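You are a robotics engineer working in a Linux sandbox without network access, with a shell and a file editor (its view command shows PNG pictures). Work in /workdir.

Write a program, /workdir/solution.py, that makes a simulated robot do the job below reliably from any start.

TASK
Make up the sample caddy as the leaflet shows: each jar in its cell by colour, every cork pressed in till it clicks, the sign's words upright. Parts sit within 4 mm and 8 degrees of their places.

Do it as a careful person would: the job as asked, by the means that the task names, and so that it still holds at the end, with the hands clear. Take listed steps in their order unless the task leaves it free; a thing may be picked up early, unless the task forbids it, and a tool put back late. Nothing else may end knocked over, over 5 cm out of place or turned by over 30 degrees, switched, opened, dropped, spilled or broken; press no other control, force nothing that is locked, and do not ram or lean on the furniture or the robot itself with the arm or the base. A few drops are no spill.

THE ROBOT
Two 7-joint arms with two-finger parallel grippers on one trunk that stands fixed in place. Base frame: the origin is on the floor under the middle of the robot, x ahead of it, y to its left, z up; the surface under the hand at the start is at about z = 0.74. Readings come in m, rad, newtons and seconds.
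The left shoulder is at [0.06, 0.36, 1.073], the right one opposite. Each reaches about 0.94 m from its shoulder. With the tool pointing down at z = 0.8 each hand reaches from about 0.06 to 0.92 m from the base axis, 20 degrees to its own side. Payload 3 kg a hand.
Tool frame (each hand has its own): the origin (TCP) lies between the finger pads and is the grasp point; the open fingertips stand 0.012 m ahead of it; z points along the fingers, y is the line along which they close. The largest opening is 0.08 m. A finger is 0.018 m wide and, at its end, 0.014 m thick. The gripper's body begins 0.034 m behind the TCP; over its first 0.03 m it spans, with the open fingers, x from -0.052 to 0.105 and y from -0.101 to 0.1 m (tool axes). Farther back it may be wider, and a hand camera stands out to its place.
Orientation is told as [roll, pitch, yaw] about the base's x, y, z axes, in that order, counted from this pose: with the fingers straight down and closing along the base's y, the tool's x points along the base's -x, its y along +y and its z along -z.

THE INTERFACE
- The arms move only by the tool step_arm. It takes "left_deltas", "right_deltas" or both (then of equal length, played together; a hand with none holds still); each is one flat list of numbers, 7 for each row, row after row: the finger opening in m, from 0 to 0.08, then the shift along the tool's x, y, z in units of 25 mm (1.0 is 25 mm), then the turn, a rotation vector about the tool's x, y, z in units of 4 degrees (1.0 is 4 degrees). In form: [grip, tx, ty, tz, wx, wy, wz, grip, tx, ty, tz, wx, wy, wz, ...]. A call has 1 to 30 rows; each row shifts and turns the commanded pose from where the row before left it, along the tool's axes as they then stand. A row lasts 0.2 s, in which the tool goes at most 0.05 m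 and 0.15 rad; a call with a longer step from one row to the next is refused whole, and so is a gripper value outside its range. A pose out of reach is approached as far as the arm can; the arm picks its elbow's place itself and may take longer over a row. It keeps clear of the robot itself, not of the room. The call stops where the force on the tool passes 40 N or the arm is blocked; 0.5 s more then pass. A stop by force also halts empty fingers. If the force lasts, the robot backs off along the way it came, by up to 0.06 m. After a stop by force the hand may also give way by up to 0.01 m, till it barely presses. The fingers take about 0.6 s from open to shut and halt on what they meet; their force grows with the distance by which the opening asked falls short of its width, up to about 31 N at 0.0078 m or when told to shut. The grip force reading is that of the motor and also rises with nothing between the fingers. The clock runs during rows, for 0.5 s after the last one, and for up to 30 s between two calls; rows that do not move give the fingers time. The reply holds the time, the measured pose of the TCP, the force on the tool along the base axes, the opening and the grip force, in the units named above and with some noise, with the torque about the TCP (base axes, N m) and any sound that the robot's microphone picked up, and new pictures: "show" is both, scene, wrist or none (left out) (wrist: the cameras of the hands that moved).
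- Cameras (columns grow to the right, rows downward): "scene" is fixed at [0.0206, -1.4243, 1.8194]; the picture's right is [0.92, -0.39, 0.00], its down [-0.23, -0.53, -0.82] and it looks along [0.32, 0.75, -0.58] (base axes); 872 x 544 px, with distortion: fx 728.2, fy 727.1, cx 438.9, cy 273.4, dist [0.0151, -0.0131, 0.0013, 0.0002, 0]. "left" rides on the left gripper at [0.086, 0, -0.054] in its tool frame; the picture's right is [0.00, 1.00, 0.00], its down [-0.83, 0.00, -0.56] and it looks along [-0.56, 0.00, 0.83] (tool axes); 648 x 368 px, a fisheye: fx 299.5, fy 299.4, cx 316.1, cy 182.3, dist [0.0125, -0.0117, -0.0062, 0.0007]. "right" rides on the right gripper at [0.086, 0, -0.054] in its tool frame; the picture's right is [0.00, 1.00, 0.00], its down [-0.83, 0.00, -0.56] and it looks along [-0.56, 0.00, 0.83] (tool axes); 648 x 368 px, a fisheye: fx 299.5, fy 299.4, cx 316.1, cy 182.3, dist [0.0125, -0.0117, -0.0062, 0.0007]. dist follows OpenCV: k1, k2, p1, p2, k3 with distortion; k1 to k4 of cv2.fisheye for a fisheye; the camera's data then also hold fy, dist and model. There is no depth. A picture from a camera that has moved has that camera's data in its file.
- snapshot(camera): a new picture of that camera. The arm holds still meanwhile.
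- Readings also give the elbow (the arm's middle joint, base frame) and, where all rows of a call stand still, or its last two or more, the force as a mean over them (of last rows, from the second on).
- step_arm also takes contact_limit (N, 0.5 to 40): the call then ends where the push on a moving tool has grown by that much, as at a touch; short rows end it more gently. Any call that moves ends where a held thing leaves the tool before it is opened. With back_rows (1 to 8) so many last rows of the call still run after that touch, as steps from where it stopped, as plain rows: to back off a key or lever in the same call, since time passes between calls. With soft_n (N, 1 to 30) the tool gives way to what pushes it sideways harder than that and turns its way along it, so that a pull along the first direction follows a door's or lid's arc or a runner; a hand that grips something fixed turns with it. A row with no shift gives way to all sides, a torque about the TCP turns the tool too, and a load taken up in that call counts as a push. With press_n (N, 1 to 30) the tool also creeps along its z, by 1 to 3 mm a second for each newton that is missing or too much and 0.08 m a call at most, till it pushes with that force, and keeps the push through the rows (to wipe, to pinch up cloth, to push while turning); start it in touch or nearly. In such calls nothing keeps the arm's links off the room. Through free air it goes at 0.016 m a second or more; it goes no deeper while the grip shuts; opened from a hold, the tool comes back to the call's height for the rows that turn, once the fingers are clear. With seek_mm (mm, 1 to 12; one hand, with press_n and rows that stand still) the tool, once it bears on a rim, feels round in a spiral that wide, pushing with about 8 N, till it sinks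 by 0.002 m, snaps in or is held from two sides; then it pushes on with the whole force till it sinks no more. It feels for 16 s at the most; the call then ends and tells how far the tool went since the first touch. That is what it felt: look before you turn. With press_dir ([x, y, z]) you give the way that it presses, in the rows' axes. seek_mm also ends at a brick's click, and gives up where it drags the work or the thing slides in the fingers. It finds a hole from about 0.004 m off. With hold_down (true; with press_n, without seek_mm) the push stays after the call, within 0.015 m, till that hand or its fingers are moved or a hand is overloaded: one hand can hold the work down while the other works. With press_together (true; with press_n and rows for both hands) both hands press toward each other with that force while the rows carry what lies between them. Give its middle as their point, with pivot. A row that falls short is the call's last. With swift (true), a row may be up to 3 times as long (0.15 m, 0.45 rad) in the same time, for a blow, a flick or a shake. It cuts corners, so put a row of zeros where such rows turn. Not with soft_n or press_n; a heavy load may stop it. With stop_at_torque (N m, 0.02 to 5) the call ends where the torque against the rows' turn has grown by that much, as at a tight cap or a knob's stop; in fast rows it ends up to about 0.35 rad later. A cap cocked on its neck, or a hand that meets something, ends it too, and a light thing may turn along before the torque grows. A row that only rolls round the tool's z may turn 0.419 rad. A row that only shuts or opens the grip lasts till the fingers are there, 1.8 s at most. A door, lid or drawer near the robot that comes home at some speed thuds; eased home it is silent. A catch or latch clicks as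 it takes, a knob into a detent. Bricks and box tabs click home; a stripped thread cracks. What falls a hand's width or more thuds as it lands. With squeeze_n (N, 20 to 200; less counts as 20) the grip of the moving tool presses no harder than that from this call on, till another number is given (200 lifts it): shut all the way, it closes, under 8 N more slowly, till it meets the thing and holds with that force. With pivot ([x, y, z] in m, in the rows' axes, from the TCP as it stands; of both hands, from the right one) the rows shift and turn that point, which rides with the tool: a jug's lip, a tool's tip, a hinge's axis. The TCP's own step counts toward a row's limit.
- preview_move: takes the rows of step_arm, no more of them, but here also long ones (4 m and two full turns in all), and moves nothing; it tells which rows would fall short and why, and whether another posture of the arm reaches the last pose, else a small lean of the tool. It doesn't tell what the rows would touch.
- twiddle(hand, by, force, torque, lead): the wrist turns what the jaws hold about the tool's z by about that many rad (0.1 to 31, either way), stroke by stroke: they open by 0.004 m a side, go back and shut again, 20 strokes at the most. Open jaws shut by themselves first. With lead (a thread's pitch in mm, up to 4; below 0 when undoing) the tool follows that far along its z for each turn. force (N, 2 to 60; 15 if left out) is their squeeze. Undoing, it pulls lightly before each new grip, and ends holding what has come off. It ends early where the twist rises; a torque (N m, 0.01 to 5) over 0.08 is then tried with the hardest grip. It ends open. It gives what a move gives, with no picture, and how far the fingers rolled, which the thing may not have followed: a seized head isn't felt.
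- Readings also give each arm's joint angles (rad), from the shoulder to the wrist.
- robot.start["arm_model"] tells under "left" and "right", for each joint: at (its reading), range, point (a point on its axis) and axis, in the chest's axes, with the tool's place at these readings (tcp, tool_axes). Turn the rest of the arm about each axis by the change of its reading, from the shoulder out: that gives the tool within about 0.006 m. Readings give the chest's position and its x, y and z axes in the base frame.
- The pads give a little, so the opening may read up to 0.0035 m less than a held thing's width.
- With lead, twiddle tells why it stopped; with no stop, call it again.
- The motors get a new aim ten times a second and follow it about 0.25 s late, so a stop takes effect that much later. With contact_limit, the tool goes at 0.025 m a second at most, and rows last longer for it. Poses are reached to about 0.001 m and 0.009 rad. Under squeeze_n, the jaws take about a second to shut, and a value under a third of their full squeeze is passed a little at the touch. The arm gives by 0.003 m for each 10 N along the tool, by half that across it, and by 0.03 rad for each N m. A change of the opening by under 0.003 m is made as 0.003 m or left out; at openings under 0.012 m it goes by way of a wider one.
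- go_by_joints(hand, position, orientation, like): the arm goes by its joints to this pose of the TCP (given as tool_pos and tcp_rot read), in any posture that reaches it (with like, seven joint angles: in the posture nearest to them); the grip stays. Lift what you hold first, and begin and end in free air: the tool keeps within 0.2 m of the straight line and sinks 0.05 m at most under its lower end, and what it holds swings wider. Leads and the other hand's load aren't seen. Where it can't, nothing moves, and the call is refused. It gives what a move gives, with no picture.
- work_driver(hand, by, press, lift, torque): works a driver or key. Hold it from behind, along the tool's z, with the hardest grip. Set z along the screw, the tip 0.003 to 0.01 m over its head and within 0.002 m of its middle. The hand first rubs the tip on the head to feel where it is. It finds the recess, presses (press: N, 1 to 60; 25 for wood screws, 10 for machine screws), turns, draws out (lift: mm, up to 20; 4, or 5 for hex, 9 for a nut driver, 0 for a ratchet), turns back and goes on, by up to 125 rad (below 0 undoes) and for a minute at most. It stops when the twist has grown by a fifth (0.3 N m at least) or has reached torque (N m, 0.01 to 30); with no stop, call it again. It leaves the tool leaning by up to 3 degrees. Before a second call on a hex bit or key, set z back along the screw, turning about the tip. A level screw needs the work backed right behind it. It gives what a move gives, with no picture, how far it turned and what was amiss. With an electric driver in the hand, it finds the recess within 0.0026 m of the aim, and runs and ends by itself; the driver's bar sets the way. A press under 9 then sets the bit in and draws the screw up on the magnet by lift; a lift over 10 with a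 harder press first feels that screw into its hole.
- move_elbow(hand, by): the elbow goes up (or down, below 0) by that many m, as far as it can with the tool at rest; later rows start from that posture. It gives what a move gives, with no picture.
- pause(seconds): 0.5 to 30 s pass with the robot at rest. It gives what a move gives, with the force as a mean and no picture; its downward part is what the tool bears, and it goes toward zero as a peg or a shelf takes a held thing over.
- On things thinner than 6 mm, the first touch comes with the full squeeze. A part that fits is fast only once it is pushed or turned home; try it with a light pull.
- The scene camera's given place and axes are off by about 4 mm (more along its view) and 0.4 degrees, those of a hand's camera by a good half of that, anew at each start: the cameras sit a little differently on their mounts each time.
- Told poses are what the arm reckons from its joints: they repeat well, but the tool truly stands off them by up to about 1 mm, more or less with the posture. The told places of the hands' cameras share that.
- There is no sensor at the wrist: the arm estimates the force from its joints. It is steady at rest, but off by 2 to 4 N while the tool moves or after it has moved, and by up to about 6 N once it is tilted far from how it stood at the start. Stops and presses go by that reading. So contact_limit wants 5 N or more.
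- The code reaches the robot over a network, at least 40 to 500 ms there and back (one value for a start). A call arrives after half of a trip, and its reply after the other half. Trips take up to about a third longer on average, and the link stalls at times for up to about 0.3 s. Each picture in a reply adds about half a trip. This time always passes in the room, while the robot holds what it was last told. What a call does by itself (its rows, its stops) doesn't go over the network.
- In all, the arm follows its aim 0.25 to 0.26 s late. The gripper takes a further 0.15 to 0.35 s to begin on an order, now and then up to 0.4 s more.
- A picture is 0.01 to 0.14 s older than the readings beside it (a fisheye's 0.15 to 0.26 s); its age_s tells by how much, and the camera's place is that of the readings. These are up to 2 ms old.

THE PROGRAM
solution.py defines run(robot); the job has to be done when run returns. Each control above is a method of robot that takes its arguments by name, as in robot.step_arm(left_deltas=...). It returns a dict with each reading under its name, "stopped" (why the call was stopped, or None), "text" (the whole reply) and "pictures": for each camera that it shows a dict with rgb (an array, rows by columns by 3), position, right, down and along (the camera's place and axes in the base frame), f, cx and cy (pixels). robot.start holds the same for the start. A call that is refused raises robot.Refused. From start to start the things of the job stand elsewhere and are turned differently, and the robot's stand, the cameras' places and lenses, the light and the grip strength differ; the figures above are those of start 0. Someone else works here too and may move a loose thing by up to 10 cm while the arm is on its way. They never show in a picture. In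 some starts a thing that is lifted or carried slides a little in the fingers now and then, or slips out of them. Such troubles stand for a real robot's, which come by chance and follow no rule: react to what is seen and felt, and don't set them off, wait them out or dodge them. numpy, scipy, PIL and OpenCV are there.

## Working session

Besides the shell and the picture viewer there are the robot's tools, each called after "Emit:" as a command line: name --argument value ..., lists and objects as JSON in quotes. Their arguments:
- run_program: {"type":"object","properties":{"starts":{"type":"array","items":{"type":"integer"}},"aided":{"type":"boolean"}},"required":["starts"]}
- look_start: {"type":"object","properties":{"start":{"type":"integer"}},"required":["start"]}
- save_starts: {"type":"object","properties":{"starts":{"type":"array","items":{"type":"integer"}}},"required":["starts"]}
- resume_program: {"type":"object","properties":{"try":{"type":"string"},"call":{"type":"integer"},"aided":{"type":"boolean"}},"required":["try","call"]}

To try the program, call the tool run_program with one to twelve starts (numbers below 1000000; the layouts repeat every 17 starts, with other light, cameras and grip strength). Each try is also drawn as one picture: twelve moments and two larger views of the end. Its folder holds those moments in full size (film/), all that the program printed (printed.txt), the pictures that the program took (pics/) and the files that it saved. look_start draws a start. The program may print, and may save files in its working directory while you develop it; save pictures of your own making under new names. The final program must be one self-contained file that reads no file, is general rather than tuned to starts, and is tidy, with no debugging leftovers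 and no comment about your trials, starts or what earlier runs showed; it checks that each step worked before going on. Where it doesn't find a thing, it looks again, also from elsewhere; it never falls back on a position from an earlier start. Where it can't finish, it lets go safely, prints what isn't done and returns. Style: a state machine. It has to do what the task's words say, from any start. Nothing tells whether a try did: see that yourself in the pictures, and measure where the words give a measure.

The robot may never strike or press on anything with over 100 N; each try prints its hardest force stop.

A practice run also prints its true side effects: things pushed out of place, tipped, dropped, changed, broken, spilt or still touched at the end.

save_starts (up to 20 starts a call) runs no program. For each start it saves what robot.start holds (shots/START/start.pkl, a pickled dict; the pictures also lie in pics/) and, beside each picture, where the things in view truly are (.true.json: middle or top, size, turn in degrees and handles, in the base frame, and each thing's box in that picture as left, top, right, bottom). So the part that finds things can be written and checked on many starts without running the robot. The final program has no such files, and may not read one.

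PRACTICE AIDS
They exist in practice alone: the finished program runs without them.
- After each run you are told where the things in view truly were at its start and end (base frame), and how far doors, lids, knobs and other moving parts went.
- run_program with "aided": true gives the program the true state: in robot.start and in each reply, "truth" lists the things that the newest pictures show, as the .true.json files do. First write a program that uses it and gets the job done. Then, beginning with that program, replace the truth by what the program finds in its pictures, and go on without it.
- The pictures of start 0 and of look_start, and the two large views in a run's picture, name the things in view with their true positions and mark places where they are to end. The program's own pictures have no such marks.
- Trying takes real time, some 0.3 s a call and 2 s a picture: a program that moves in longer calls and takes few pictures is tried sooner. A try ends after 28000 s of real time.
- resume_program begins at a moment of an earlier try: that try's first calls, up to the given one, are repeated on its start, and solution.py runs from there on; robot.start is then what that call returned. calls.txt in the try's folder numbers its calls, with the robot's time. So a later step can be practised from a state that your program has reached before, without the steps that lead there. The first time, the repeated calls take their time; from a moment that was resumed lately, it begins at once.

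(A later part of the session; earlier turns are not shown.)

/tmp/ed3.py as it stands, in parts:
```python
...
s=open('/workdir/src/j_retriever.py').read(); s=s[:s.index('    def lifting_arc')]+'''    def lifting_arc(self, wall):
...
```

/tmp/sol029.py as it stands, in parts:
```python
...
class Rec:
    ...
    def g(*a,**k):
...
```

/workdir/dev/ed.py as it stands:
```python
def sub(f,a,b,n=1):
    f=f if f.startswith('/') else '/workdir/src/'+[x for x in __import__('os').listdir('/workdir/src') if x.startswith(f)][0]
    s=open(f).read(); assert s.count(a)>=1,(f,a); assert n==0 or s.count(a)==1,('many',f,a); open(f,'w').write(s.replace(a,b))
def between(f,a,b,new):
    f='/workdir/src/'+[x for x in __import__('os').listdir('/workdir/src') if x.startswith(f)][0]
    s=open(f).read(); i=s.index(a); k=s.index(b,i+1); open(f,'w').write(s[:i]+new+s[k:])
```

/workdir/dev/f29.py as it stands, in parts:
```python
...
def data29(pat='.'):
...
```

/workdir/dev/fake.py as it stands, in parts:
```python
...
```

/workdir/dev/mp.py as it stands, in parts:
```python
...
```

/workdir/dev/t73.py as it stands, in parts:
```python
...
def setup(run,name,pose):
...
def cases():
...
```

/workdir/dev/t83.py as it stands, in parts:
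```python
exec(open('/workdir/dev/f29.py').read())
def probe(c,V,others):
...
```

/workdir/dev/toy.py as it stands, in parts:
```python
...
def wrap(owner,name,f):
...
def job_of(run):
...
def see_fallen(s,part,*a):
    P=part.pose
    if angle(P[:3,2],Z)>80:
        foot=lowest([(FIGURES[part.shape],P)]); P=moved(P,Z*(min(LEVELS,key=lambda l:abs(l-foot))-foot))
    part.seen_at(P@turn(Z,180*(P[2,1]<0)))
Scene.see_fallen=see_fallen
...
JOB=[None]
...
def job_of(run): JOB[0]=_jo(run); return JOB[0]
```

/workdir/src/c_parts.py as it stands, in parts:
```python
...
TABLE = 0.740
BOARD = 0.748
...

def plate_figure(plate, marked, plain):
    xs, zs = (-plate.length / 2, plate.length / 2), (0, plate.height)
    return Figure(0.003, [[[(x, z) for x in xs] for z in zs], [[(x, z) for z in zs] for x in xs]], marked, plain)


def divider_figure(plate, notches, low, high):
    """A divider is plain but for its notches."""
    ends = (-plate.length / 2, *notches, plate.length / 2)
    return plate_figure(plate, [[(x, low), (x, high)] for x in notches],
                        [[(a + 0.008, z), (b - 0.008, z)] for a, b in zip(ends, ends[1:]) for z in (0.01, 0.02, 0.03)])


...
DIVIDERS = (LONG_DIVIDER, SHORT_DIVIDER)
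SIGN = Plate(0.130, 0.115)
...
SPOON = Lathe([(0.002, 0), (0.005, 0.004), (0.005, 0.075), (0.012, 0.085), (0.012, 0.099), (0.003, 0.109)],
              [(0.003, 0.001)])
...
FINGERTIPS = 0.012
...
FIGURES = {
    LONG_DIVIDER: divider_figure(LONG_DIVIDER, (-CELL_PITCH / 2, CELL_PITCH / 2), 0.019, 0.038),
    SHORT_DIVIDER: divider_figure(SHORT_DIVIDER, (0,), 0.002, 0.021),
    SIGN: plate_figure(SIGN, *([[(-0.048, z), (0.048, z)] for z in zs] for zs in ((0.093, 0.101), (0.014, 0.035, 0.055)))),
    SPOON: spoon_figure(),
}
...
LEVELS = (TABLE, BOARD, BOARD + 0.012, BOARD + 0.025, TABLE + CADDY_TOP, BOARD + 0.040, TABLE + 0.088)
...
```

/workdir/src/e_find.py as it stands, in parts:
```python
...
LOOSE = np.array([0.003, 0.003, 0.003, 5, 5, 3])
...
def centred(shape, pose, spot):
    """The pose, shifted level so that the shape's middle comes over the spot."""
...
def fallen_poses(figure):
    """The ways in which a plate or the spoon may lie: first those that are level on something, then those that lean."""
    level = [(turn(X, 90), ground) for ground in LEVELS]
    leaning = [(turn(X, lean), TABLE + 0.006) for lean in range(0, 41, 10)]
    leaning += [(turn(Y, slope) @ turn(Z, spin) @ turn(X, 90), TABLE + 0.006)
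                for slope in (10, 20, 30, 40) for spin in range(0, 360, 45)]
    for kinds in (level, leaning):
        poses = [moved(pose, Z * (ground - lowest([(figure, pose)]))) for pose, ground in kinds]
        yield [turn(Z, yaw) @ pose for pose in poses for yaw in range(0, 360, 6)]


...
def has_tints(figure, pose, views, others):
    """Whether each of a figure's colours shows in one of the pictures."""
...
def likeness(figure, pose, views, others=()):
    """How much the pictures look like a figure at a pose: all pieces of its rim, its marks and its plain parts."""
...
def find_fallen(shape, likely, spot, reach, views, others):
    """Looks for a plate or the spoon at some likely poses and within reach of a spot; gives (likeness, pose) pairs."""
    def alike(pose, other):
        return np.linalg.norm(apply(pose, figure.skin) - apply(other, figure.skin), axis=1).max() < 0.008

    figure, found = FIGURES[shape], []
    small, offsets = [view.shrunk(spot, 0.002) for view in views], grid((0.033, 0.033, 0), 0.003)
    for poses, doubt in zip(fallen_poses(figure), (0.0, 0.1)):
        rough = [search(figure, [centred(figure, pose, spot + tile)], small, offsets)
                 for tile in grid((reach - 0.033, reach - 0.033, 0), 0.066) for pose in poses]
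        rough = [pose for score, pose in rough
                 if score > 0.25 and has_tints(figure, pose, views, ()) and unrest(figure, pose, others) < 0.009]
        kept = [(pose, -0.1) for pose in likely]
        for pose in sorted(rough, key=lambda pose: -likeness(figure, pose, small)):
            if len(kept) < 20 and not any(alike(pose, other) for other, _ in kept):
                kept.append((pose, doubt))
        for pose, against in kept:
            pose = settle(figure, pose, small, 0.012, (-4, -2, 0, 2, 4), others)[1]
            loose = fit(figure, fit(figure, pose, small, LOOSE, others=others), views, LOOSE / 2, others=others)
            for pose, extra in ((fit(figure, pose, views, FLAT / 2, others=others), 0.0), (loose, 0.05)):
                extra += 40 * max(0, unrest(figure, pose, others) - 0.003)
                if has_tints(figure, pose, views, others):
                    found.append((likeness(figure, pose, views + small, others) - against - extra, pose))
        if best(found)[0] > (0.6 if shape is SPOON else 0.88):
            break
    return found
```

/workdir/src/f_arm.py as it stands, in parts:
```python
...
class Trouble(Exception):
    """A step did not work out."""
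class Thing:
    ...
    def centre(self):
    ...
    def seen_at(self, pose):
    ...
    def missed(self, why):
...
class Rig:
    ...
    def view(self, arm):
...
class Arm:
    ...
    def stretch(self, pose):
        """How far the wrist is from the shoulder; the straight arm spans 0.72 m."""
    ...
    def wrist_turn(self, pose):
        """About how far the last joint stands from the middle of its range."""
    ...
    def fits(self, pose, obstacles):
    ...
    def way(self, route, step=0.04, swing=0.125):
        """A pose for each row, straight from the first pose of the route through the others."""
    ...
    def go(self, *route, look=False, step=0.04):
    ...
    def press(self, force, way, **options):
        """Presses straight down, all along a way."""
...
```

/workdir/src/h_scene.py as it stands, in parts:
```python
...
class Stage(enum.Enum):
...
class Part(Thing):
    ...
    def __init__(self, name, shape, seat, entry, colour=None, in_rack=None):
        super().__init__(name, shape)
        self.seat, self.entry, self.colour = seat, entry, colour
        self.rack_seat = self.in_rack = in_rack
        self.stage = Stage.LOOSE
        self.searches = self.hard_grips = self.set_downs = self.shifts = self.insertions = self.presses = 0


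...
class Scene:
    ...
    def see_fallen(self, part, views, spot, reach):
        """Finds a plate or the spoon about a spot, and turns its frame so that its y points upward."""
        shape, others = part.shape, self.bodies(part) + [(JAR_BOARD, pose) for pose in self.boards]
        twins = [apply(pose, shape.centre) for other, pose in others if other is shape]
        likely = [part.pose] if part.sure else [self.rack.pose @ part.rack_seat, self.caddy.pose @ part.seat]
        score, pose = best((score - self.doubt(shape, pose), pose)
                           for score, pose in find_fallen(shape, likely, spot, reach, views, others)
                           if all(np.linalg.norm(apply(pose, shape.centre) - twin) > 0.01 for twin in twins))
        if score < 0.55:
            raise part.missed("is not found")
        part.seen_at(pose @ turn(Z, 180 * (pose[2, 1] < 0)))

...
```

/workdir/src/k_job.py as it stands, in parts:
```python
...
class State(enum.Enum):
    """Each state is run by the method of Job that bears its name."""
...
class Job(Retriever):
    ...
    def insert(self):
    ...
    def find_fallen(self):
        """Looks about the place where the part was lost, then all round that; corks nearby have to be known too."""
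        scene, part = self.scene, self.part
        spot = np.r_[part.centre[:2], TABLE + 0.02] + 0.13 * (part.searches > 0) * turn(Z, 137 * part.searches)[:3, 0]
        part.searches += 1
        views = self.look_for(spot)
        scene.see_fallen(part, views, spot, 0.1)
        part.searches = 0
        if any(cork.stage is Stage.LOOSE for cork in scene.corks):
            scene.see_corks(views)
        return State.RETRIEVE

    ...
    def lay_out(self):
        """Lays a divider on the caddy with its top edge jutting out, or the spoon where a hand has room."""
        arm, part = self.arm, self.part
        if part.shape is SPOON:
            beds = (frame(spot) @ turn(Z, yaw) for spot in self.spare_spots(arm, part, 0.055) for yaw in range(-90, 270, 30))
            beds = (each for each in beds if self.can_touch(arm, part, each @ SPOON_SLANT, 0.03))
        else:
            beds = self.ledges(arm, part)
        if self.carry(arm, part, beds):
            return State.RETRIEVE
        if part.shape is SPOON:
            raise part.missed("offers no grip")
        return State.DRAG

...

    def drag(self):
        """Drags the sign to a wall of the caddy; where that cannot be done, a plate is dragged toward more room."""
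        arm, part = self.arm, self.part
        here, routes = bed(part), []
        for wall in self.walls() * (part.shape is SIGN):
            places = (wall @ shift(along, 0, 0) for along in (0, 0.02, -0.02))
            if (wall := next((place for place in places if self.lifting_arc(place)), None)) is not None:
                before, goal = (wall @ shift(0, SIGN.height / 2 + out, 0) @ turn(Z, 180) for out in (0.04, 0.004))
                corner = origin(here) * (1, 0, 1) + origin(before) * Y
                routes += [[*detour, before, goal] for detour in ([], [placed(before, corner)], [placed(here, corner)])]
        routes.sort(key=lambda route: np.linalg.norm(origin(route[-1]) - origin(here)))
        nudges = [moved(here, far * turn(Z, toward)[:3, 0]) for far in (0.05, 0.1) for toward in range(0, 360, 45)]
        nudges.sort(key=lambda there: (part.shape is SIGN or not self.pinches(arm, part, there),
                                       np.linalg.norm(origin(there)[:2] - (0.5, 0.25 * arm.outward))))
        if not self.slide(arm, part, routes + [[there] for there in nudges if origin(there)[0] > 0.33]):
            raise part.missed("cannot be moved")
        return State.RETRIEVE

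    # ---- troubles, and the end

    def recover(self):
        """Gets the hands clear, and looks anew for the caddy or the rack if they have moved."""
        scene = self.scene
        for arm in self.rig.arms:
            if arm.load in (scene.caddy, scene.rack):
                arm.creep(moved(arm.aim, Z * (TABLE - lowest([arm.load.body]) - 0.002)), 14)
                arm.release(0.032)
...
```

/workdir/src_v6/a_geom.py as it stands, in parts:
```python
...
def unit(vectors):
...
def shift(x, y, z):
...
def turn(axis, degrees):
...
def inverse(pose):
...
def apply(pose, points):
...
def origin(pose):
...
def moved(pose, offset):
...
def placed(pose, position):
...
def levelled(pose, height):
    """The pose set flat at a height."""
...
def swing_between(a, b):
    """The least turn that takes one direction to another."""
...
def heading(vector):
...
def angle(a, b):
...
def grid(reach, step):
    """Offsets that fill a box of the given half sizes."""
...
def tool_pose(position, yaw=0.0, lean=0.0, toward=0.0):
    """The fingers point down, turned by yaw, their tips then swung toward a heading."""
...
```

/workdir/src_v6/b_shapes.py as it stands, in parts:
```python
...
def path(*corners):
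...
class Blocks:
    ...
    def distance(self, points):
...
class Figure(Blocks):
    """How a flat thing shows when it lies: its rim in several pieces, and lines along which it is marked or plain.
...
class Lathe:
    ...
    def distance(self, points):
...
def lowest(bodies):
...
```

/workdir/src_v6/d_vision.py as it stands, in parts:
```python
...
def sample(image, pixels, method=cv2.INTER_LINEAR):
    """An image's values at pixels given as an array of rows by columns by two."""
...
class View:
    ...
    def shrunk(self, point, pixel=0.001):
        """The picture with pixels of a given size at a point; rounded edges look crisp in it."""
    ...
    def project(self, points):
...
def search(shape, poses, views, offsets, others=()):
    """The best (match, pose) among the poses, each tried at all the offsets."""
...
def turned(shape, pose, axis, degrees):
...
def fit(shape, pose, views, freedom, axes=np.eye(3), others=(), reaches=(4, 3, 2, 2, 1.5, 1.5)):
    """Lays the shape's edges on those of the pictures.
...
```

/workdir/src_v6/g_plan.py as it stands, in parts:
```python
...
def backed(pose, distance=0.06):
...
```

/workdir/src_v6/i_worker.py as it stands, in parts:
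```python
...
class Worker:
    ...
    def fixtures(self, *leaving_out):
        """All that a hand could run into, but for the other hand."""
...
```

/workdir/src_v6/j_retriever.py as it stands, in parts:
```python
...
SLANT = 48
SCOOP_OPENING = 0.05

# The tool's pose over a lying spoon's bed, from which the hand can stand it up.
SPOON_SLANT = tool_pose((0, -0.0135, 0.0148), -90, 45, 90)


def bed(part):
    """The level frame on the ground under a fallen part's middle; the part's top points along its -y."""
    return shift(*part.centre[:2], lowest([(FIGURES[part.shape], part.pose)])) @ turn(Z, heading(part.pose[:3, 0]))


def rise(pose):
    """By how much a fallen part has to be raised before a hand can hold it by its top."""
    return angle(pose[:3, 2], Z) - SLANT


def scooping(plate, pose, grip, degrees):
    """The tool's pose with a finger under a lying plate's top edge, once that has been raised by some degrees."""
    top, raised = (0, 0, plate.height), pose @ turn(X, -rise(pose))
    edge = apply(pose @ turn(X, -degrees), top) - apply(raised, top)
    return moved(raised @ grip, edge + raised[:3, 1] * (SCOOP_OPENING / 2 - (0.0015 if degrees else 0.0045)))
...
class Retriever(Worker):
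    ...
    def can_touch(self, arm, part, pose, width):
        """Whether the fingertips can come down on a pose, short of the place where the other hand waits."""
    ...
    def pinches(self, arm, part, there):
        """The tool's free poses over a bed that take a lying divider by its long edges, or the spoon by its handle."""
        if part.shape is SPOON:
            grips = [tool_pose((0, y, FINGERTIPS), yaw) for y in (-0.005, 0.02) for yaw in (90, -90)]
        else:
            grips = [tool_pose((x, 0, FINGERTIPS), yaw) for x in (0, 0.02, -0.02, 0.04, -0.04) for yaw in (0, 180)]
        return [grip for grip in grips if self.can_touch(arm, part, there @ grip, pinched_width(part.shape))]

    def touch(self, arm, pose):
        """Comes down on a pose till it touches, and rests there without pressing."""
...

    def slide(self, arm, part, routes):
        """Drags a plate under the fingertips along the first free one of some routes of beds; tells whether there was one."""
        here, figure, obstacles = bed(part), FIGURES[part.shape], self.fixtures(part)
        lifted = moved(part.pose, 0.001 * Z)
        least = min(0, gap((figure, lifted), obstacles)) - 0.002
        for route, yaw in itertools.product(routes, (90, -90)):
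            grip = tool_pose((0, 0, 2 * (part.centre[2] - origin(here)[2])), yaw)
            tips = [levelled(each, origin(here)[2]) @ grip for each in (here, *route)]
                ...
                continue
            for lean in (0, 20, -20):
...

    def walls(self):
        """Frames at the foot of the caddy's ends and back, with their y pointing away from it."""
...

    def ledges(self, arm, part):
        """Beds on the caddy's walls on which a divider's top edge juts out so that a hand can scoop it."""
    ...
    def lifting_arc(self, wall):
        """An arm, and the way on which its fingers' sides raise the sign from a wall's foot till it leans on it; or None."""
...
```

```bash
cd /workdir; python3 - <<'E'
import sys; sys.path.insert(0,'dev')
from ed import *
# perception: local tilts
sub('e_','''            loose = fit(figure, fit(figure, pose, small, LOOSE, others=others), views, LOOSE / 2, others=others)
''','''            tilted = [turned(figure, turned(figure, pose, pose[:3, 0], roll), pose[:3, 2], pitch)
                      for roll, pitch in itertools.product((0, 10, -10), repeat=2)]
            loose = search(figure, tilted, small, grid((0.006, 0.006, 0.015), 0.003), others)[1]
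            loose = fit(figure, fit(figure, loose, small, LOOSE, others=others), views, LOOSE / 2, others=others)
''')
sub('h_','''        if score < 0.55:
            raise part.missed("is not found")''','''        if score < max(0.4, 0.55 - 0.025 * part.blind_looks):
            part.blind_looks += 1
            raise part.missed("is not found")''')
sub('h_','''        self.searches = self.hard_grips = self.set_downs = self.shifts = self.insertions = self.presses = 0
''','''        self.searches = self.blind_looks = self.hard_grips = self.set_downs = self.shifts = 0
        self.insertions = self.presses = 0
''')
sub('k_','''        spot = np.r_[part.centre[:2], TABLE + 0.02] + 0.13 * (part.searches > 0) * turn(Z, 137 * part.searches)[:3, 0]
''','''        aside = (0.13 if part.searches % 3 else 0.007 * part.searches) * turn(Z, 137 * part.searches)[:3, 0]
        spot = np.r_[part.centre[:2], TABLE + 0.02] + aside
''')
between('j_','def bed(part)','def rise(','''def bed(part):
    """The frame under the middle of a part that lies, sloping only along its length; its top points along -y."""
    axes = part.pose @ turn(X, -90)
    across = axes[:3, 0 if part.shape is SPOON else 1]
    middle = placed(swing_between(across, across * (1, 1, 0)) @ axes, part.centre)
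    return middle @ shift(0, 0, FIGURES[part.shape].boxes[0, 0, 1])


def slope(pose):
    """How far a fallen plate is from lying level."""
    return angle(pose[:3, 1], Z)


''')
sub('j_','''            grips = [tool_pose((0, y, FINGERTIPS), yaw) for y in (-0.005, 0.02) for yaw in (90, -90)]
        else:
            grips = [tool_pose((x, 0, FINGERTIPS), yaw) for x in (0, 0.02, -0.02, 0.04, -0.04) for yaw in (0, 180)]
''','''            grips = [tool_pose((0, y, FINGERTIPS), yaw) for y in (-0.005, 0.02, 0.04) for yaw in (90, -90)]
        else:
            end = part.shape.length / 2 - 0.01
            grips = [tool_pose((share * end, 0, FINGERTIPS), yaw) for share in (0, 0.5, -0.5, 1, -1) for yaw in (0, 180)]
''')
between('j_','    def slide(self','    def walls(','''    def sliding_route(self, part, obstacles, ending):
        """The fewest beds, a step apart, over which a plate slides till it lies level and has an `ending`; or None.

        It may leave what it lies on or against, but neither run into anything nor go uphill.
        """
        start, level = bed(part), max(TABLE, lowest([part.body]))
        footprint = grid((1, 1, 0), 1 / 9) * (part.shape.length / 2, part.shape.height / 2, 0)
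        leaning = slope(part.pose) > LEVEL
        steps = [(x, y, 0) for x in (0, -1, 1) for y in (0, -1, 1) if not leaning or unit((x, y)) @ unit(part.pose[:2, 1]) > -0.3]
        steps += [(0, 0, -1), (0, 0, 1)] * (not leaning)

        def bed_at(place):
            return moved(start @ turn(Z, 22.5 * place[2]), 0.02 * np.array([*place[:2], 0]))

        @functools.cache
        def overlaps(place):
            points = apply(bed_at(place), footprint) * (1, 1, 0)
            points = np.array([points + (height + 0.007) * Z for height in (level, TABLE)])
            return np.array([(shape.distance(apply(inverse(pose), points.reshape(-1, 3))) < 0.003).reshape(2, -1).sum(1)
                             for shape, pose in obstacles])

        trails, reached = collections.deque([[(0, 0, 0)]]), {(0, 0, 0)}
        while trails:
            trail = trails.popleft()
            here = trail[-1]
            rest = (None if overlaps(here)[:, 0].any() else []) if leaning else ending(bed_at(here))
            if rest is not None and len(trail + rest) > 1:
                return [bed_at(place) for place in trail] + rest
            for step in steps:
                place = tuple(np.add(here, step) % (1000, 1000, 16))
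                if place not in reached and 0.33 < origin(bed_at(place))[0] < 0.85 and (overlaps(place) <= overlaps(here)).all():
                    reached.add(place)
                    trails.append(trail + [place])
        return None

    def slide(self, arm, part, route):
        """Drags a plate under the fingertips as far along a route of beds as the hand can go; tells whether it could."""
        def way_with(grip):
            return list(itertools.takewhile(lambda pose: self.can_touch(arm, part, pose, 0.04), (each @ grip for each in route)))

        yaws = (90, -90, 0, 180) if part.shape is SIGN and slope(part.pose) < LEVEL else (90, -90)
        tools = []
        for lean, yaw in itertools.product((0, 20, -20), yaws):
            if len(tools) < len(route):
                tips = tool_pose((0, 0, 0.003 + 0.00015 * abs(lean)), yaw)
                tools = max(tools, way_with(backed(tips @ turn(Y, lean), FINGERTIPS)), key=len)
        if len(tools) < 2:
            return False
        arm.opening = 0.052
        self.touch(arm, tools[0])
        lying, lift = inverse(arm.aim) @ part.pose, origin(arm.aim) - origin(tools[0])
        arm.press(6, [arm.aim] * 4 + [moved(pose, lift) for pose in arm.way(tools, 0.007, 0.05)])
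        part.pose = arm.pose @ lying
        arm.aim = placed(arm.aim, origin(arm.pose))
        arm.go(moved(arm.aim, 0.05 * Z))
        return True

''')
sub('j_','''                place = tuple(np.add(here, step) % (1000, 1000, 16))
''','''                place = here[0] + step[0], here[1] + step[1], (here[2] + step[2]) % 16
''')
sub('j_','''SCOOP_OPENING = 0.05
''','''SCOOP_OPENING = 0.05

# Up to what slope a plate counts as lying level.
LEVEL = 7
''')
between('k_','    def drag(self)','    # ---- troubles','''    def drag(self):
        """Drags a plate down from what it leans on, a divider to where it can be pinched, the sign to a wall."""
        arm, part = self.arm, self.part
        feet = [wall @ shift(along, 0, 0) for wall in self.walls() for along in (0, 0.02, -0.02) if part.shape is SIGN]
        goals = [foot @ shift(0, SIGN.height / 2 + 0.004, 0) @ turn(Z, 180) for foot in feet if self.lifting_arc(foot)]

        def ending(there):
            if part.shape in DIVIDERS:
                return [] if self.pinches(arm, part, there) else None
            near = (goal for goal in goals if angle(goal[:3, 0], there[:3, 0]) < 12
                    and np.linalg.norm((origin(goal) - origin(there))[:2]) < 0.025)
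            return next(([levelled(goal, origin(there)[2])] for goal in near), None)

        route = self.sliding_route(part, self.fixtures(part), ending)
        if route is None and (part.shape in DIVIDERS or part.centre[2] > BOARD + 0.005):
            route = self.sliding_route(part, self.fixtures(part, *self.scene.loose_corks), ending)
        on_table = part.centre[2] < TABLE + 0.005
        if route is None or slope(part.pose) > 55 or not self.slide(arm, part, route if on_table else route[:7]):
            raise Trouble(f"the {part.name} cannot be moved")
        return State.RETRIEVE

''')
sub('k_','''        else:
            beds = self.ledges(arm, part)
        if self.carry''','''        elif abs(angle(part.pose[:3, 2], Z) - 90) > LEVEL:
            return State.DRAG
        else:
            beds = self.ledges(arm, part)
        if self.carry''')
E
cat dev/t73.py dev/t79.py; (python3 dev/t81.py '145|sign' 0/1 > /tmp/o81.txt 2>&1 &)
```

```text
from toy import *
import re,ast
def setup(run,name,pose):
    j=job_of(run); s=j.scene; part=next(p for p in s.parts if p.name==name)
    for p in s.parts[:s.parts.index(part)] if name!='sign' else []:
        p.in_rack=None; p.stage=Stage.DONE; p.seen_at(s.caddy.pose@p.seat)
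    if name=='spoon': j.unseen=[]
    j.given_up|=set(s.parts)-{part}
    if name!='sign':
        s.sign.in_rack=None; j.park(j.left); j.rig.robot.shut['left']=.003; j.left.jaws(0); j.left.take(s.sign,inverse(usual_grip(SIGN,1)))
    else:
        for p in s.dividers+[s.spoon]: pass
    part.in_rack=None; part.pose=pose(part.shape,s); part.sure=False
    return j,part
def cases():
    for f in sorted(glob.glob('/workdir/data/toy_*.pkl')):
        run=f.split('toy_')[1][:-4]
        for l in open('/workdir/runs/%s/log.txt'%run):
            m=re.search(r'DATA (.*) close \d+ (\{.*)',l)
            if m: yield run,m.group(1),ast.literal_eval(m.group(2))
if __name__=='__main__':
  for k,(run,name,t) in enumerate(cases()):
    if sys.argv[1:] and str(k) not in sys.argv[1:]: continue
    if abs(t['tilt']-90)>8: print(k,run,name,t['centre'],t['tilt'],'skipped'); continue
    for flip in (0,180):
        t0=time.process_time()
        j,part=setup(run,name,lambda sh,s: lying(sh,*t['centre'][:2],t['yaw']+flip,t['foot_top_z'][0]+.001*(name=='spoon')))
        tr=go(j,len(sys.argv)>1); print(k,run,name,t['centre'],t['yaw']+flip,'OK' if part.stage is Stage.DONE else 'FAIL','%.0fs'%(time.process_time()-t0),' '.join(x for x in tr if x not in ('retrieve','find_fallen','recover','press','check'))[:150],flush=True)
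from t73 import *
for k,(run,name,t) in enumerate(cases()):
    if name!='sign' or abs(t['tilt']-90)>8: continue
    if sys.argv[1:] and str(k) not in sys.argv[1:]: continue
    for full in (0,1):
      for flip in (0,180):
        z=t['foot_top_z'][0]; z=.748 if .744<z<.75 else z
        j,part=setup(run,name,lambda sh,s: lying(sh,*t['centre'][:2],t['yaw']+flip,z)); s=j.scene
        if full:
            j.unseen=[]
            for p in s.parts[:-1]: p.in_rack=None; p.stage=Stage.DONE; p.seen_at(s.caddy.pose@p.seat)
        tr=go(j,len(sys.argv)>1); print(k,run,t['centre'],t['yaw']+flip,'full' if full else 'early','OK' if part.stage is Stage.DONE else 'FAIL',' '.join(x for x in tr if x not in ('retrieve','find_fallen','recover','press','check'))[:150],flush=True)
```

```bash
cd /workdir; python3 - <<'E'
import sys; sys.path.insert(0,'dev')
from ed import *
f='/workdir/dev/toy.py'
sub(f,'''    if angle(P[:3,2],Z)>80:
        foot=lowest([(FIGURES[part.shape],P)]); P=moved(P,Z*(min(LEVELS,key=lambda l:abs(l-foot))-foot))
''','''    if getattr(part,'slid',0):
        part.slid=0; F=FIGURES[part.shape]; c=part.centre; P=lying(part.shape,*c[:2],heading(P[:3,0]),TABLE); obs=JOB[0].fixtures(part)
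        pts=apply(P,F.centre+grid((part.shape.length/2,0,part.shape.height/2),.005))
        for l in sorted(LEVELS):
            if min(sh.distance(apply(inverse(q),pts*(1,1,0)+(l+.002)*Z)).min() for sh,q in obs)>0: break
        P=moved(P,Z*(l-TABLE))
    elif angle(P[:3,2],Z)>80 and angle(P[:3,1],Z)<5:
        foot=lowest([(FIGURES[part.shape],P)]); P=moved(P,Z*(min(LEVELS,key=lambda l:abs(l-foot))-foot))
''')
open(f,'a').write('''
def _sl(g,j,arm,part,route):
    r=g(j,arm,part,route); part.slid=r; return r
wrap(Job,'slide',_sl)
''')
E
cd dev; timeout 560 python3 t79.py; cat /tmp/o81.txt
```

```text
3 019_start120 [0.39, 0.388, 0.741] -60.0 early OK tip_up drag tip_up drag tip_up insert
3 019_start120 [0.39, 0.388, 0.741] 120.0 early OK tip_up drag tip_up drag tip_up insert
3 019_start120 [0.39, 0.388, 0.741] -60.0 full OK tip_up drag tip_up drag tip_up drag tip_up insert
3 019_start120 [0.39, 0.388, 0.741] 120.0 full OK tip_up drag tip_up drag tip_up insert
6 019_start121 [0.389, 0.385, 0.741] -60.0 early FAIL tip_up drag tip_up drag !the sign cannot be moved tip_up drag !the sign cannot be moved tip_up drag !the sign cannot be moved
6 019_start121 [0.389, 0.385, 0.741] 120.0 early OK tip_up drag tip_up drag tip_up insert
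6 019_start121 [0.389, 0.385, 0.741] -60.0 full FAIL tip_up drag tip_up drag !the sign cannot be moved tip_up drag !the sign cannot be moved tip_up drag !the sign cannot be moved
6 019_start121 [0.389, 0.385, 0.741] 120.0 full FAIL tip_up drag tip_up drag tip_up drag !the sign cannot be moved tip_up drag !the sign cannot be moved !the sign offers no grip
10 019_start122 [0.391, 0.38, 0.741] -60.0 early OK tip_up drag tip_up drag tip_up insert
10 019_start122 [0.391, 0.38, 0.741] 120.0 early OK tip_up drag tip_up drag tip_up insert
10 019_start122 [0.391, 0.38, 0.741] -60.0 full OK tip_up drag tip_up drag tip_up drag tip_up insert
10 019_start122 [0.391, 0.38, 0.741] 120.0 full OK tip_up drag tip_up drag tip_up insert
14 019_start123 [0.392, 0.38, 0.741] -60.0 early OK tip_up drag tip_up drag tip_up insert
14 019_start123 [0.392, 0.38, 0.741] 120.0 early OK tip_up drag tip_up drag tip_up insert
14 019_start123 [0.392, 0.38, 0.741] -60.0 full OK tip_up drag tip_up drag tip_up drag tip_up insert
14 019_start123 [0.392, 0.38, 0.741] 120.0 full OK tip_up drag tip_up drag tip_up insert
15 019_start124 [0.739, -0.193, 0.79] -90.0 early OK tip_up drag tip_up drag tip_up drag tip_up insert
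15 019_start124 [0.739, -0.193, 0.79] 90.0 early OK tip_up drag tip_up drag tip_up insert
15 019_start124 [0.739, -0.193, 0.79] -90.0 full OK tip_up drag tip_up drag tip_up drag tip_up drag !the sign offers no grip tip_up insert
15 019_start124 [0.739, -0.193, 0.79] 90.0 full OK tip_up drag tip_up drag tip_up insert
20 019_start126 [0.498, 0.449, 0.741] -60.0 early OK tip_up drag tip_up insert
20 019_start126 [0.498, 0.449, 0.741] 120.0 early OK tip_up drag tip_up insert
20 019_start126 [0.498, 0.449, 0.741] -60.0 full OK tip_up drag tip_up insert
20 019_start126 [0.498, 0.449, 0.741] 120.0 full OK tip_up drag tip_up insert
24 019_start130 [0.573, -0.092, 0.747] -93.0 early OK tip_up drag tip_up drag tip_up insert
24 019_start130 [0.573, -0.092, 0.747] 87.0 early OK tip_up drag tip_up drag tip_up insert
24 019_start130 [0.573, -0.092, 0.747] -93.0 full OK tip_up drag tip_up drag tip_up insert
24 019_start130 [0.573, -0.092, 0.747] 87.0 full OK tip_up drag tip_up drag tip_up insert
26 019_start131 [0.609, -0.097, 0.749] -90.0 early OK tip_up drag tip_up drag tip_up drag tip_up insert
26 019_start131 [0.609, -0.097, 0.749] 90.0 early OK tip_up drag tip_up insert
26 019_start131 [0.609, -0.097, 0.749] -90.0 full OK tip_up drag tip_up drag tip_up drag tip_up insert
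26 019_start131 [0.609, -0.097, 0.749] 90.0 full OK tip_up drag tip_up insert
28 019_start133 [0.562, -0.058, 0.749] -92.0 early FAIL tip_up drag !the sign cannot be moved tip_up drag !the sign cannot be moved tip_up drag !the sign cannot be moved
28 019_start133 [0.562, -0.058, 0.749] 88.0 early FAIL tip_up drag !the sign cannot be moved tip_up drag !the sign cannot be moved tip_up drag !the sign cannot be moved
28 019_start133 [0.562, -0.058, 0.749] -92.0 full OK tip_up drag tip_up drag tip_up drag tip_up insert
28 019_start133 [0.562, -0.058, 0.749] 88.0 full OK tip_up drag tip_up drag tip_up insert
140:364 sign 0.1 0.62 d [  2.7   0.3   0.5] tilt  90/ 90 yaw -3.1 top>  -0 pitch 0 86s
140:366 sign 0.033 0.81 d [  0.6  -1.0   0.5] tilt  90/ 90 yaw -0.4 top>   3 pitch 0 19s
140:373 sign 0.033 0.85 d [  1.1  -0.4   2.1] tilt  90/ 90 yaw  0.1 top>   0 pitch 0 21s
140:383 sign 0.033 0.35 none ([0.519, 0.019, 0.741], 90, array([0.462, 0.021, 0.797])) 14s
140:386 sign 0.1 0.37 none ([0.519, 0.019, 0.741], 90, array([0.462, 0.021, 0.76 ])) 87s
142:428 sign 0.1 0.82 d [ -0.8  -0.2   0.9] tilt  63/ 62 yaw  0.3 top>-180 pitch 0 83s
142:441 sign 0.033 1.13 d [  0.1  -0.0   0.7] tilt  63/ 62 yaw  0.7 top>-180 pitch 1 5s
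143:412 sign 0.1 0.68 d [  2.9  -1.6   0.5] tilt  90/ 90 yaw -3.2 top>  -0 pitch 0 81s
143:414 sign 0.033 0.71 d [  2.1  -0.0   0.5] tilt  90/ 90 yaw -3.6 top>  -1 pitch 0 22s
144:50 sign 0.1 0.58 d [ -4.1   1.5   0.5] tilt  90/ 90 yaw  5.0 top>  10 pitch 0 82s
144:52 sign 0.033 0.80 d [  0.6  -0.6   0.5] tilt  90/ 90 yaw -0.0 top>   5 pitch 0 21s
144:59 sign 0.033 0.94 d [  0.8  -0.4   1.4] tilt  90/ 90 yaw -0.3 top>   5 pitch -0 7s
144:66 sign 0.033 0.64 d [ -8.2   0.1   6.5] tilt  96/ 90 yaw -1.0 top>   4 pitch -1 20s
144:73 sign 0.033 0.95 d [  1.0  -0.4   1.5] tilt  90/ 90 yaw -0.5 top>   5 pitch -0 7s
144:80 sign 0.033 0.68 d [ -7.6  -0.5   6.4] tilt  97/ 90 yaw -1.0 top>   4 pitch -1 19s
144:90 sign 0.033 0.93 d [  1.3  -0.7   1.3] tilt  90/ 90 yaw -0.5 top>   5 pitch -0 7s
144:97 sign 0.033 0.67 d [ -8.1  -0.3   6.1] tilt  97/ 90 yaw -1.0 top>   4 pitch -1 19s
```

```bash
cd /workdir/dev; cat > t84.py <<'E'
from t73 import *
def _sl(g,j,arm,part,route):
    r=g(j,arm,part,route); print('   slide',arm.side,r,[(*(np.round(origin(b)[:2]*1e3).astype(int).tolist()),round(heading(-b[:3,1]))) for b in route]); return r
wrap(Job,'slide',_sl)
for k,(run,name,t) in enumerate(cases()):
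    if str(k)!=sys.argv[1]: continue
    full,flip=int(sys.argv[2]),int(sys.argv[3])
    z=t['foot_top_z'][0]; z=.748 if .744<z<.75 else z
    j,part=setup(run,name,lambda sh,s: lying(sh,*t['centre'][:2],t['yaw']+flip,z)); s=j.scene
    if full:
        j.unseen=[]
        for p in s.parts[:-1]: p.in_rack=None; p.stage=Stage.DONE; p.seen_at(s.caddy.pose@p.seat)
    print(origin(s.caddy.pose),origin(s.rack.pose),[ (origin(b),heading(b[:3,0])) for b in s.boards],[np.round(c.centre[:2],2) for c in j.unseen])
    tr=go(j); print(tr)
E
python3 t84.py 6 0 0; python3 t84.py 6 1 0;  cd ..; python3 dev/mp.py 144:65 144:66 140:382 140:383
```

```text
[0.39887315 0.09793308 0.74      ] [ 0.83284647 -0.17451577  0.748     ] [(array([0.83446856, 0.40703479, 0.748     ]), -90.04886072879644)] [array([ 0.39, -0.05]), array([ 0.48, -0.06]), array([ 0.47, -0.37]), array([ 0.68, -0.37]), array([ 0.56, -0.1 ]), array([ 0.54, -0.31])]
   slide left True [(389, 385, -150), (389, 365, -150), (389, 345, -150), (389, 325, -150), (389, 305, -150), (389, 305, -172), (389, 305, 165), (389, 305, 143), (389, 305, 120), (389, 285, 120), (389, 285, 98), (409, 265, 98), (419, 257, 90)]
   slide left False [(389, 305, -172), (389, 305, 165), (389, 305, 143), (389, 305, 120), (389, 285, 120), (389, 285, 98), (409, 265, 98), (419, 257, 90)]
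   slide left False [(389, 305, -172), (389, 305, 165), (389, 305, 143), (389, 305, 120), (389, 285, 120), (389, 285, 98), (409, 265, 98), (419, 257, 90)]
   slide left False [(389, 305, -172), (389, 305, 165), (389, 305, 143), (389, 305, 120), (389, 285, 120), (389, 285, 98), (409, 265, 98), (419, 257, 90)]
['find_fallen', 'retrieve', 'tip_up', 'drag', 'retrieve', 'tip_up', 'drag', '!the sign cannot be moved', 'recover', 'retrieve', 'tip_up', 'drag', '!the sign cannot be moved', 'recover', 'retrieve', 'tip_up', 'drag', '!the sign cannot be moved']
[0.39887315 0.09793308 0.74      ] [ 0.83284647 -0.17451577  0.748     ] [(array([0.83446856, 0.40703479, 0.748     ]), -90.04886072879644)] []
   slide left True [(389, 385, -150), (389, 365, -150), (389, 345, -150), (389, 325, -150), (389, 305, -150), (389, 305, -172), (389, 305, 165), (389, 305, 143), (389, 305, 120), (389, 285, 120), (389, 285, 98), (409, 265, 98), (419, 257, 90)]
   slide left False [(389, 305, -172), (389, 305, 165), (389, 305, 143), (389, 305, 120), (389, 285, 120), (389, 285, 98), (409, 265, 98), (419, 257, 90)]
   slide left False [(389, 305, -172), (389, 305, 165), (389, 305, 143), (389, 305, 120), (389, 285, 120), (389, 285, 98), (409, 265, 98), (419, 257, 90)]
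   slide left False [(389, 305, -172), (389, 305, 165), (389, 305, 143), (389, 305, 120), (389, 285, 120), (389, 285, 98), (409, 265, 98), (419, 257, 90)]
['find_fallen', 'retrieve', 'tip_up', 'drag', 'retrieve', 'tip_up', 'drag', '!the sign cannot be moved', 'recover', 'retrieve', 'tip_up', 'drag', '!the sign cannot be moved', 'recover', 'retrieve', 'tip_up', 'drag', '!the sign cannot be moved']
```

View /workdir/v/a.png

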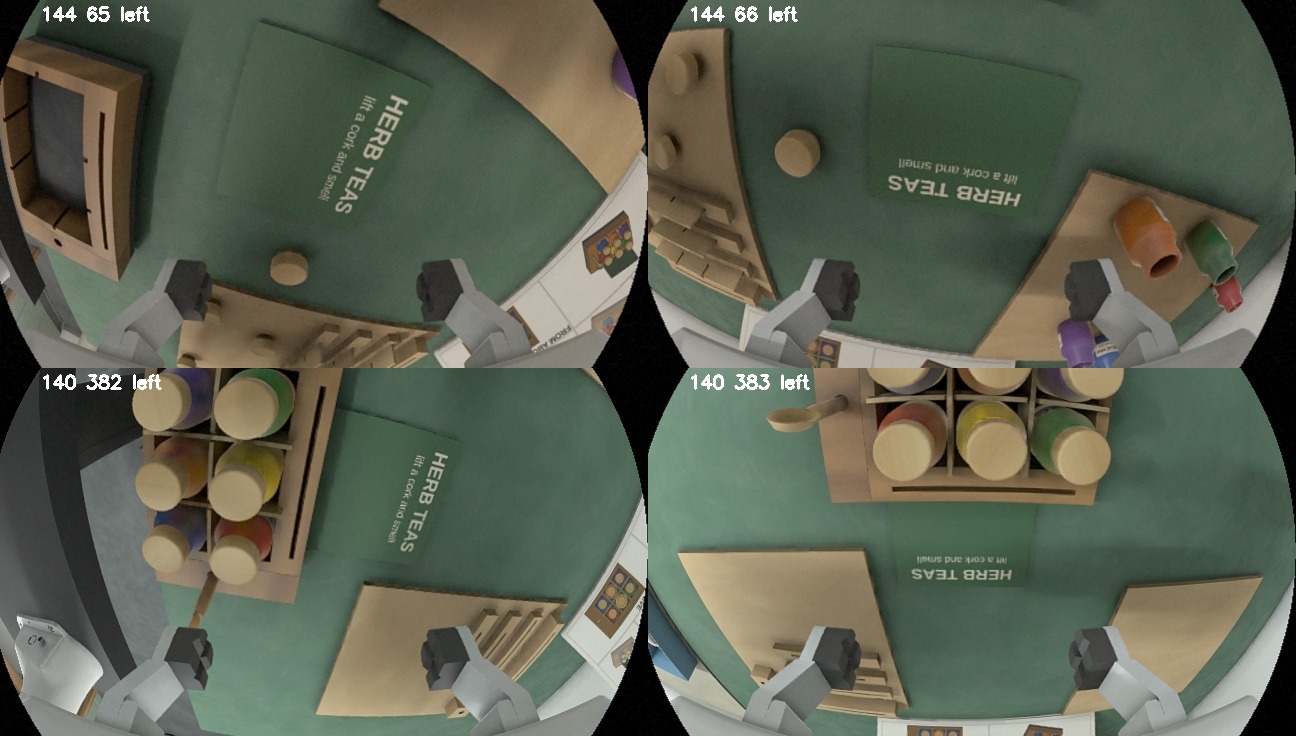

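```bash
cd /workdir; cat > dev/t85.py <<'E'
exec(open('/workdir/dev/f29.py').read())
ims=[]
for c in data29('144:59 |147:43 |151:41 '):
    s,p=c['scene'],c['part']; s.see_fallen(p,c['V'],c['spot'],.033)
    xs=np.arange(-.075,.075,.00025); zs=np.arange(.125,-.01,-.00025); P=np.stack(np.meshgrid(xs,[.0015],zs,indexing='ij'),-1)[:,0].transpose(1,0,2)
    for v in c['V']:
        im=np.clip(sample(v.smooth,v.project(apply(p.pose,P)))[...,::-1]*1.4,0,255).astype(np.uint8).copy()
        for z in range(0,121,10): cv2.line(im,(0,int((125-z)*4)),(25,int((125-z)*4)),(0,255,255)); cv2.putText(im,str(z),(26,int((125-z)*4)+4),0,.35,(0,255,255))
        for x in range(-70,71,10): cv2.line(im,(int((x+75)*4),0),(int((x+75)*4),12),(0,255,255)); cv2.putText(im,str(x),(int((x+75)*4)-10,22),0,.35,(0,255,255))
        ims.append(im)
cv2.imwrite('/workdir/v/a.png',np.vstack([np.hstack(ims[0::2]),np.hstack(ims[1::2])]))
E
python3 dev/t85.py; tail -n +18 /tmp/o81.txt
```

```text
144:104 sign 0.033 0.94 d [  0.9  -0.5   0.9] tilt  89/ 90 yaw -0.3 top>   5 pitch -0 7s
144:111 sign 0.033 0.68 d [ -8.0   0.1   5.7] tilt  96/ 90 yaw -1.0 top>   4 pitch -1 17s
144:121 sign 0.033 0.93 d [  1.0  -0.2   0.3] tilt  89/ 90 yaw -0.4 top>   5 pitch -0 7s
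144:129 sign 0.033 1.01 d [  2.0  -0.7  -0.1] tilt  89/ 90 yaw -0.3 top>  89 pitch -0 7s
144:139 sign 0.033 0.80 d [  1.9   1.9   0.3] tilt   5/  4 yaw -1.8 top> -91 pitch 0 15s
145:55 long  0.1 0.78 d [ -6.3   2.3  14.5] tilt  90/ 90 yaw  7.5 top>-175 pitch 0 67s
145:57 long  0.033 0.86 d [  1.2   0.4   1.7] tilt  89/ 90 yaw  0.4 top>  -1 pitch -12 12s
```

View /workdir/v/a.png

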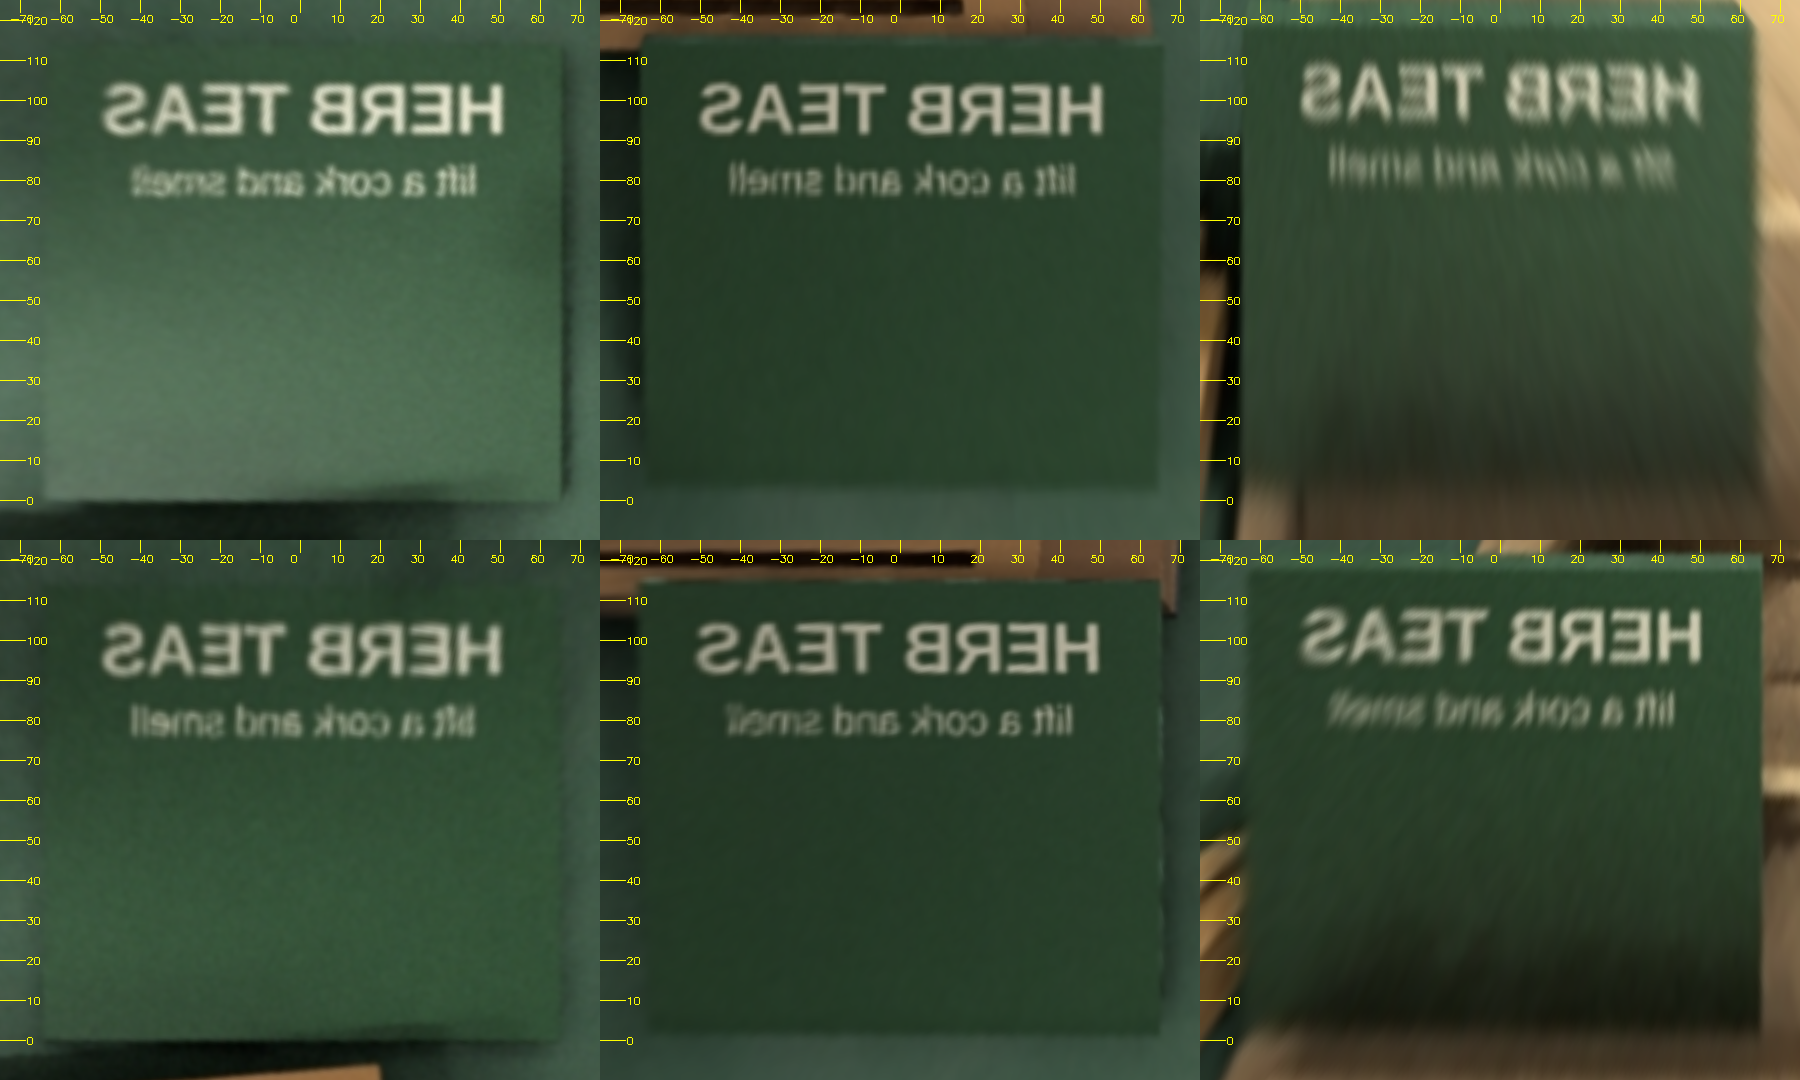

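```bash
cd /workdir; pkill -f t81.py; python3 - <<'E'
import sys; sys.path.insert(0,'dev')
from ed import *
between('c_','def plate_figure','def divider_figure','''def plate_figure(plate, marked, plain, printed=()):
    """The lines along a plate make one piece and those across it another; `printed` are the (xs, zs) of boxes on it."""
    boxes = [((-plate.length / 2, plate.length / 2), (0, plate.height)), *printed]
    return Figure(0.003, [[[(x, z) for x in xs] for xs, zs in boxes for z in zs],
                          [[(x, z) for z in zs] for xs, zs in boxes for x in xs]], marked, plain)


def sign_figure():
    """The sign is plain but for its two lines of words."""
    def rules(*heights):
        return [[(-0.048, z), (0.048, z)] for z in heights]

    words = [((-0.0505, 0.0505), (0.091, 0.1045)), ((-0.0435, 0.0435), (0.076, 0.083))]
    return plate_figure(SIGN, rules(0.094, 0.101), rules(0.014, 0.035, 0.055), words)


''')
between('c_','    SIGN: plate_figure(','    SPOON: spoon_figure','''    SIGN: sign_figure(),
''')
sub('e_','''    for poses, doubt in zip(fallen_poses(figure), (0.0, 0.1)):
        rough = [search(figure, [centred(figure, pose, spot + tile)], small, offsets)
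''','''    for poses, doubt, offsets in zip(fallen_poses(figure), (0.0, 0.1), (across, np.vstack([across, across + 0.01 * Z]))):
        rough = [search(figure, [centred(figure, pose, spot + tile)], small, offsets)
''')
sub('e_','''    small, offsets = [view.shrunk(spot, 0.002) for view in views], grid((0.033''','''    small, across = [view.shrunk(spot, 0.002) for view in views], grid((0.033''')
sub('e_','''TABLE + 0.006) for lean''','''TABLE + 0.003) for lean''')
sub('e_','''turn(X, 90), TABLE + 0.006)''','''turn(X, 90), TABLE + 0.003)''')
sub('e_','''                if has_tints(figure, pose, views, others):
                    found.append((likeness(figure, pose, views + small, others) - against - extra, pose))
''','''                found += [(likeness(figure, each, views + small, others) - against - extra, each)
                          for each in (pose, turned(figure, pose, pose[:3, 1], 180)) if has_tints(figure, each, views, others)]
''')
E
(python3 dev/t81.py '145|14[0349].*sign' 0/1 > /tmp/o81.txt 2>&1 &); cd dev; cat > t86.py <<'E'
from t73 import *
j=job_of('019_start121'); s=j.scene; a=j.left
for top in (-172,165,143):
  for yaw in (90,-90,0,180):
    for lean in (0,20,-20):
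        P=shift(.389,.305,.74)@turn(Z,top+90)@backed(tool_pose((0,0,.003+.00015*abs(lean)),yaw)@turn(Y,lean),FINGERTIPS)
        print(top,yaw,lean,j.can_touch(a,s.sign,P,.04),'stretch %.3f wrist %.0f'%(a.stretch(P),a.wrist_turn(P)),a.fits(P,j.fixtures()))
E
python3 t86.py
```

```text
-172 90 0 False stretch 0.269 wrist 62 True
-172 90 20 True stretch 0.335 wrist 59 True
-172 90 -20 False stretch 0.233 wrist 73 False
-172 -90 0 False stretch 0.269 wrist -118 True
-172 -90 20 False stretch 0.233 wrist -107 True
-172 -90 -20 True stretch 0.335 wrist -121 True
-172 0 0 False stretch 0.269 wrist -28 True
-172 0 20 True stretch 0.296 wrist -12 True
-172 0 -20 False stretch 0.261 wrist -48 True
-172 180 0 False stretch 0.269 wrist 152 True
-172 180 20 False stretch 0.261 wrist 132 True
-172 180 -20 False stretch 0.296 wrist 168 False
165 90 0 False stretch 0.269 wrist 39 True
165 90 20 False stretch 0.338 wrist 41 True
165 90 -20 False stretch 0.232 wrist 36 False
165 -90 0 False stretch 0.269 wrist -141 True
165 -90 20 False stretch 0.232 wrist -144 False
165 -90 -20 False stretch 0.338 wrist -139 True
165 0 0 False stretch 0.269 wrist -51 True
165 0 20 False stretch 0.273 wrist -31 True
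165 0 -20 True stretch 0.284 wrist -68 True
165 180 0 False stretch 0.269 wrist 129 True
165 180 20 True stretch 0.284 wrist 112 True
165 180 -20 False stretch 0.273 wrist 149 False
143 90 0 False stretch 0.269 wrist 17 True
143 90 20 False stretch 0.331 wrist 23 True
143 90 -20 False stretch 0.235 wrist 2 True
143 -90 0 False stretch 0.269 wrist -163 True
143 -90 20 False stretch 0.235 wrist -178 False
143 -90 -20 False stretch 0.331 wrist -157 True
143 0 0 False stretch 0.269 wrist -73 True
143 0 20 False stretch 0.253 wrist -51 True
143 0 -20 True stretch 0.306 wrist -86 True
143 180 0 False stretch 0.269 wrist 107 True
143 180 20 True stretch 0.306 wrist 94 True
143 180 -20 False stretch 0.253 wrist 129 False
```

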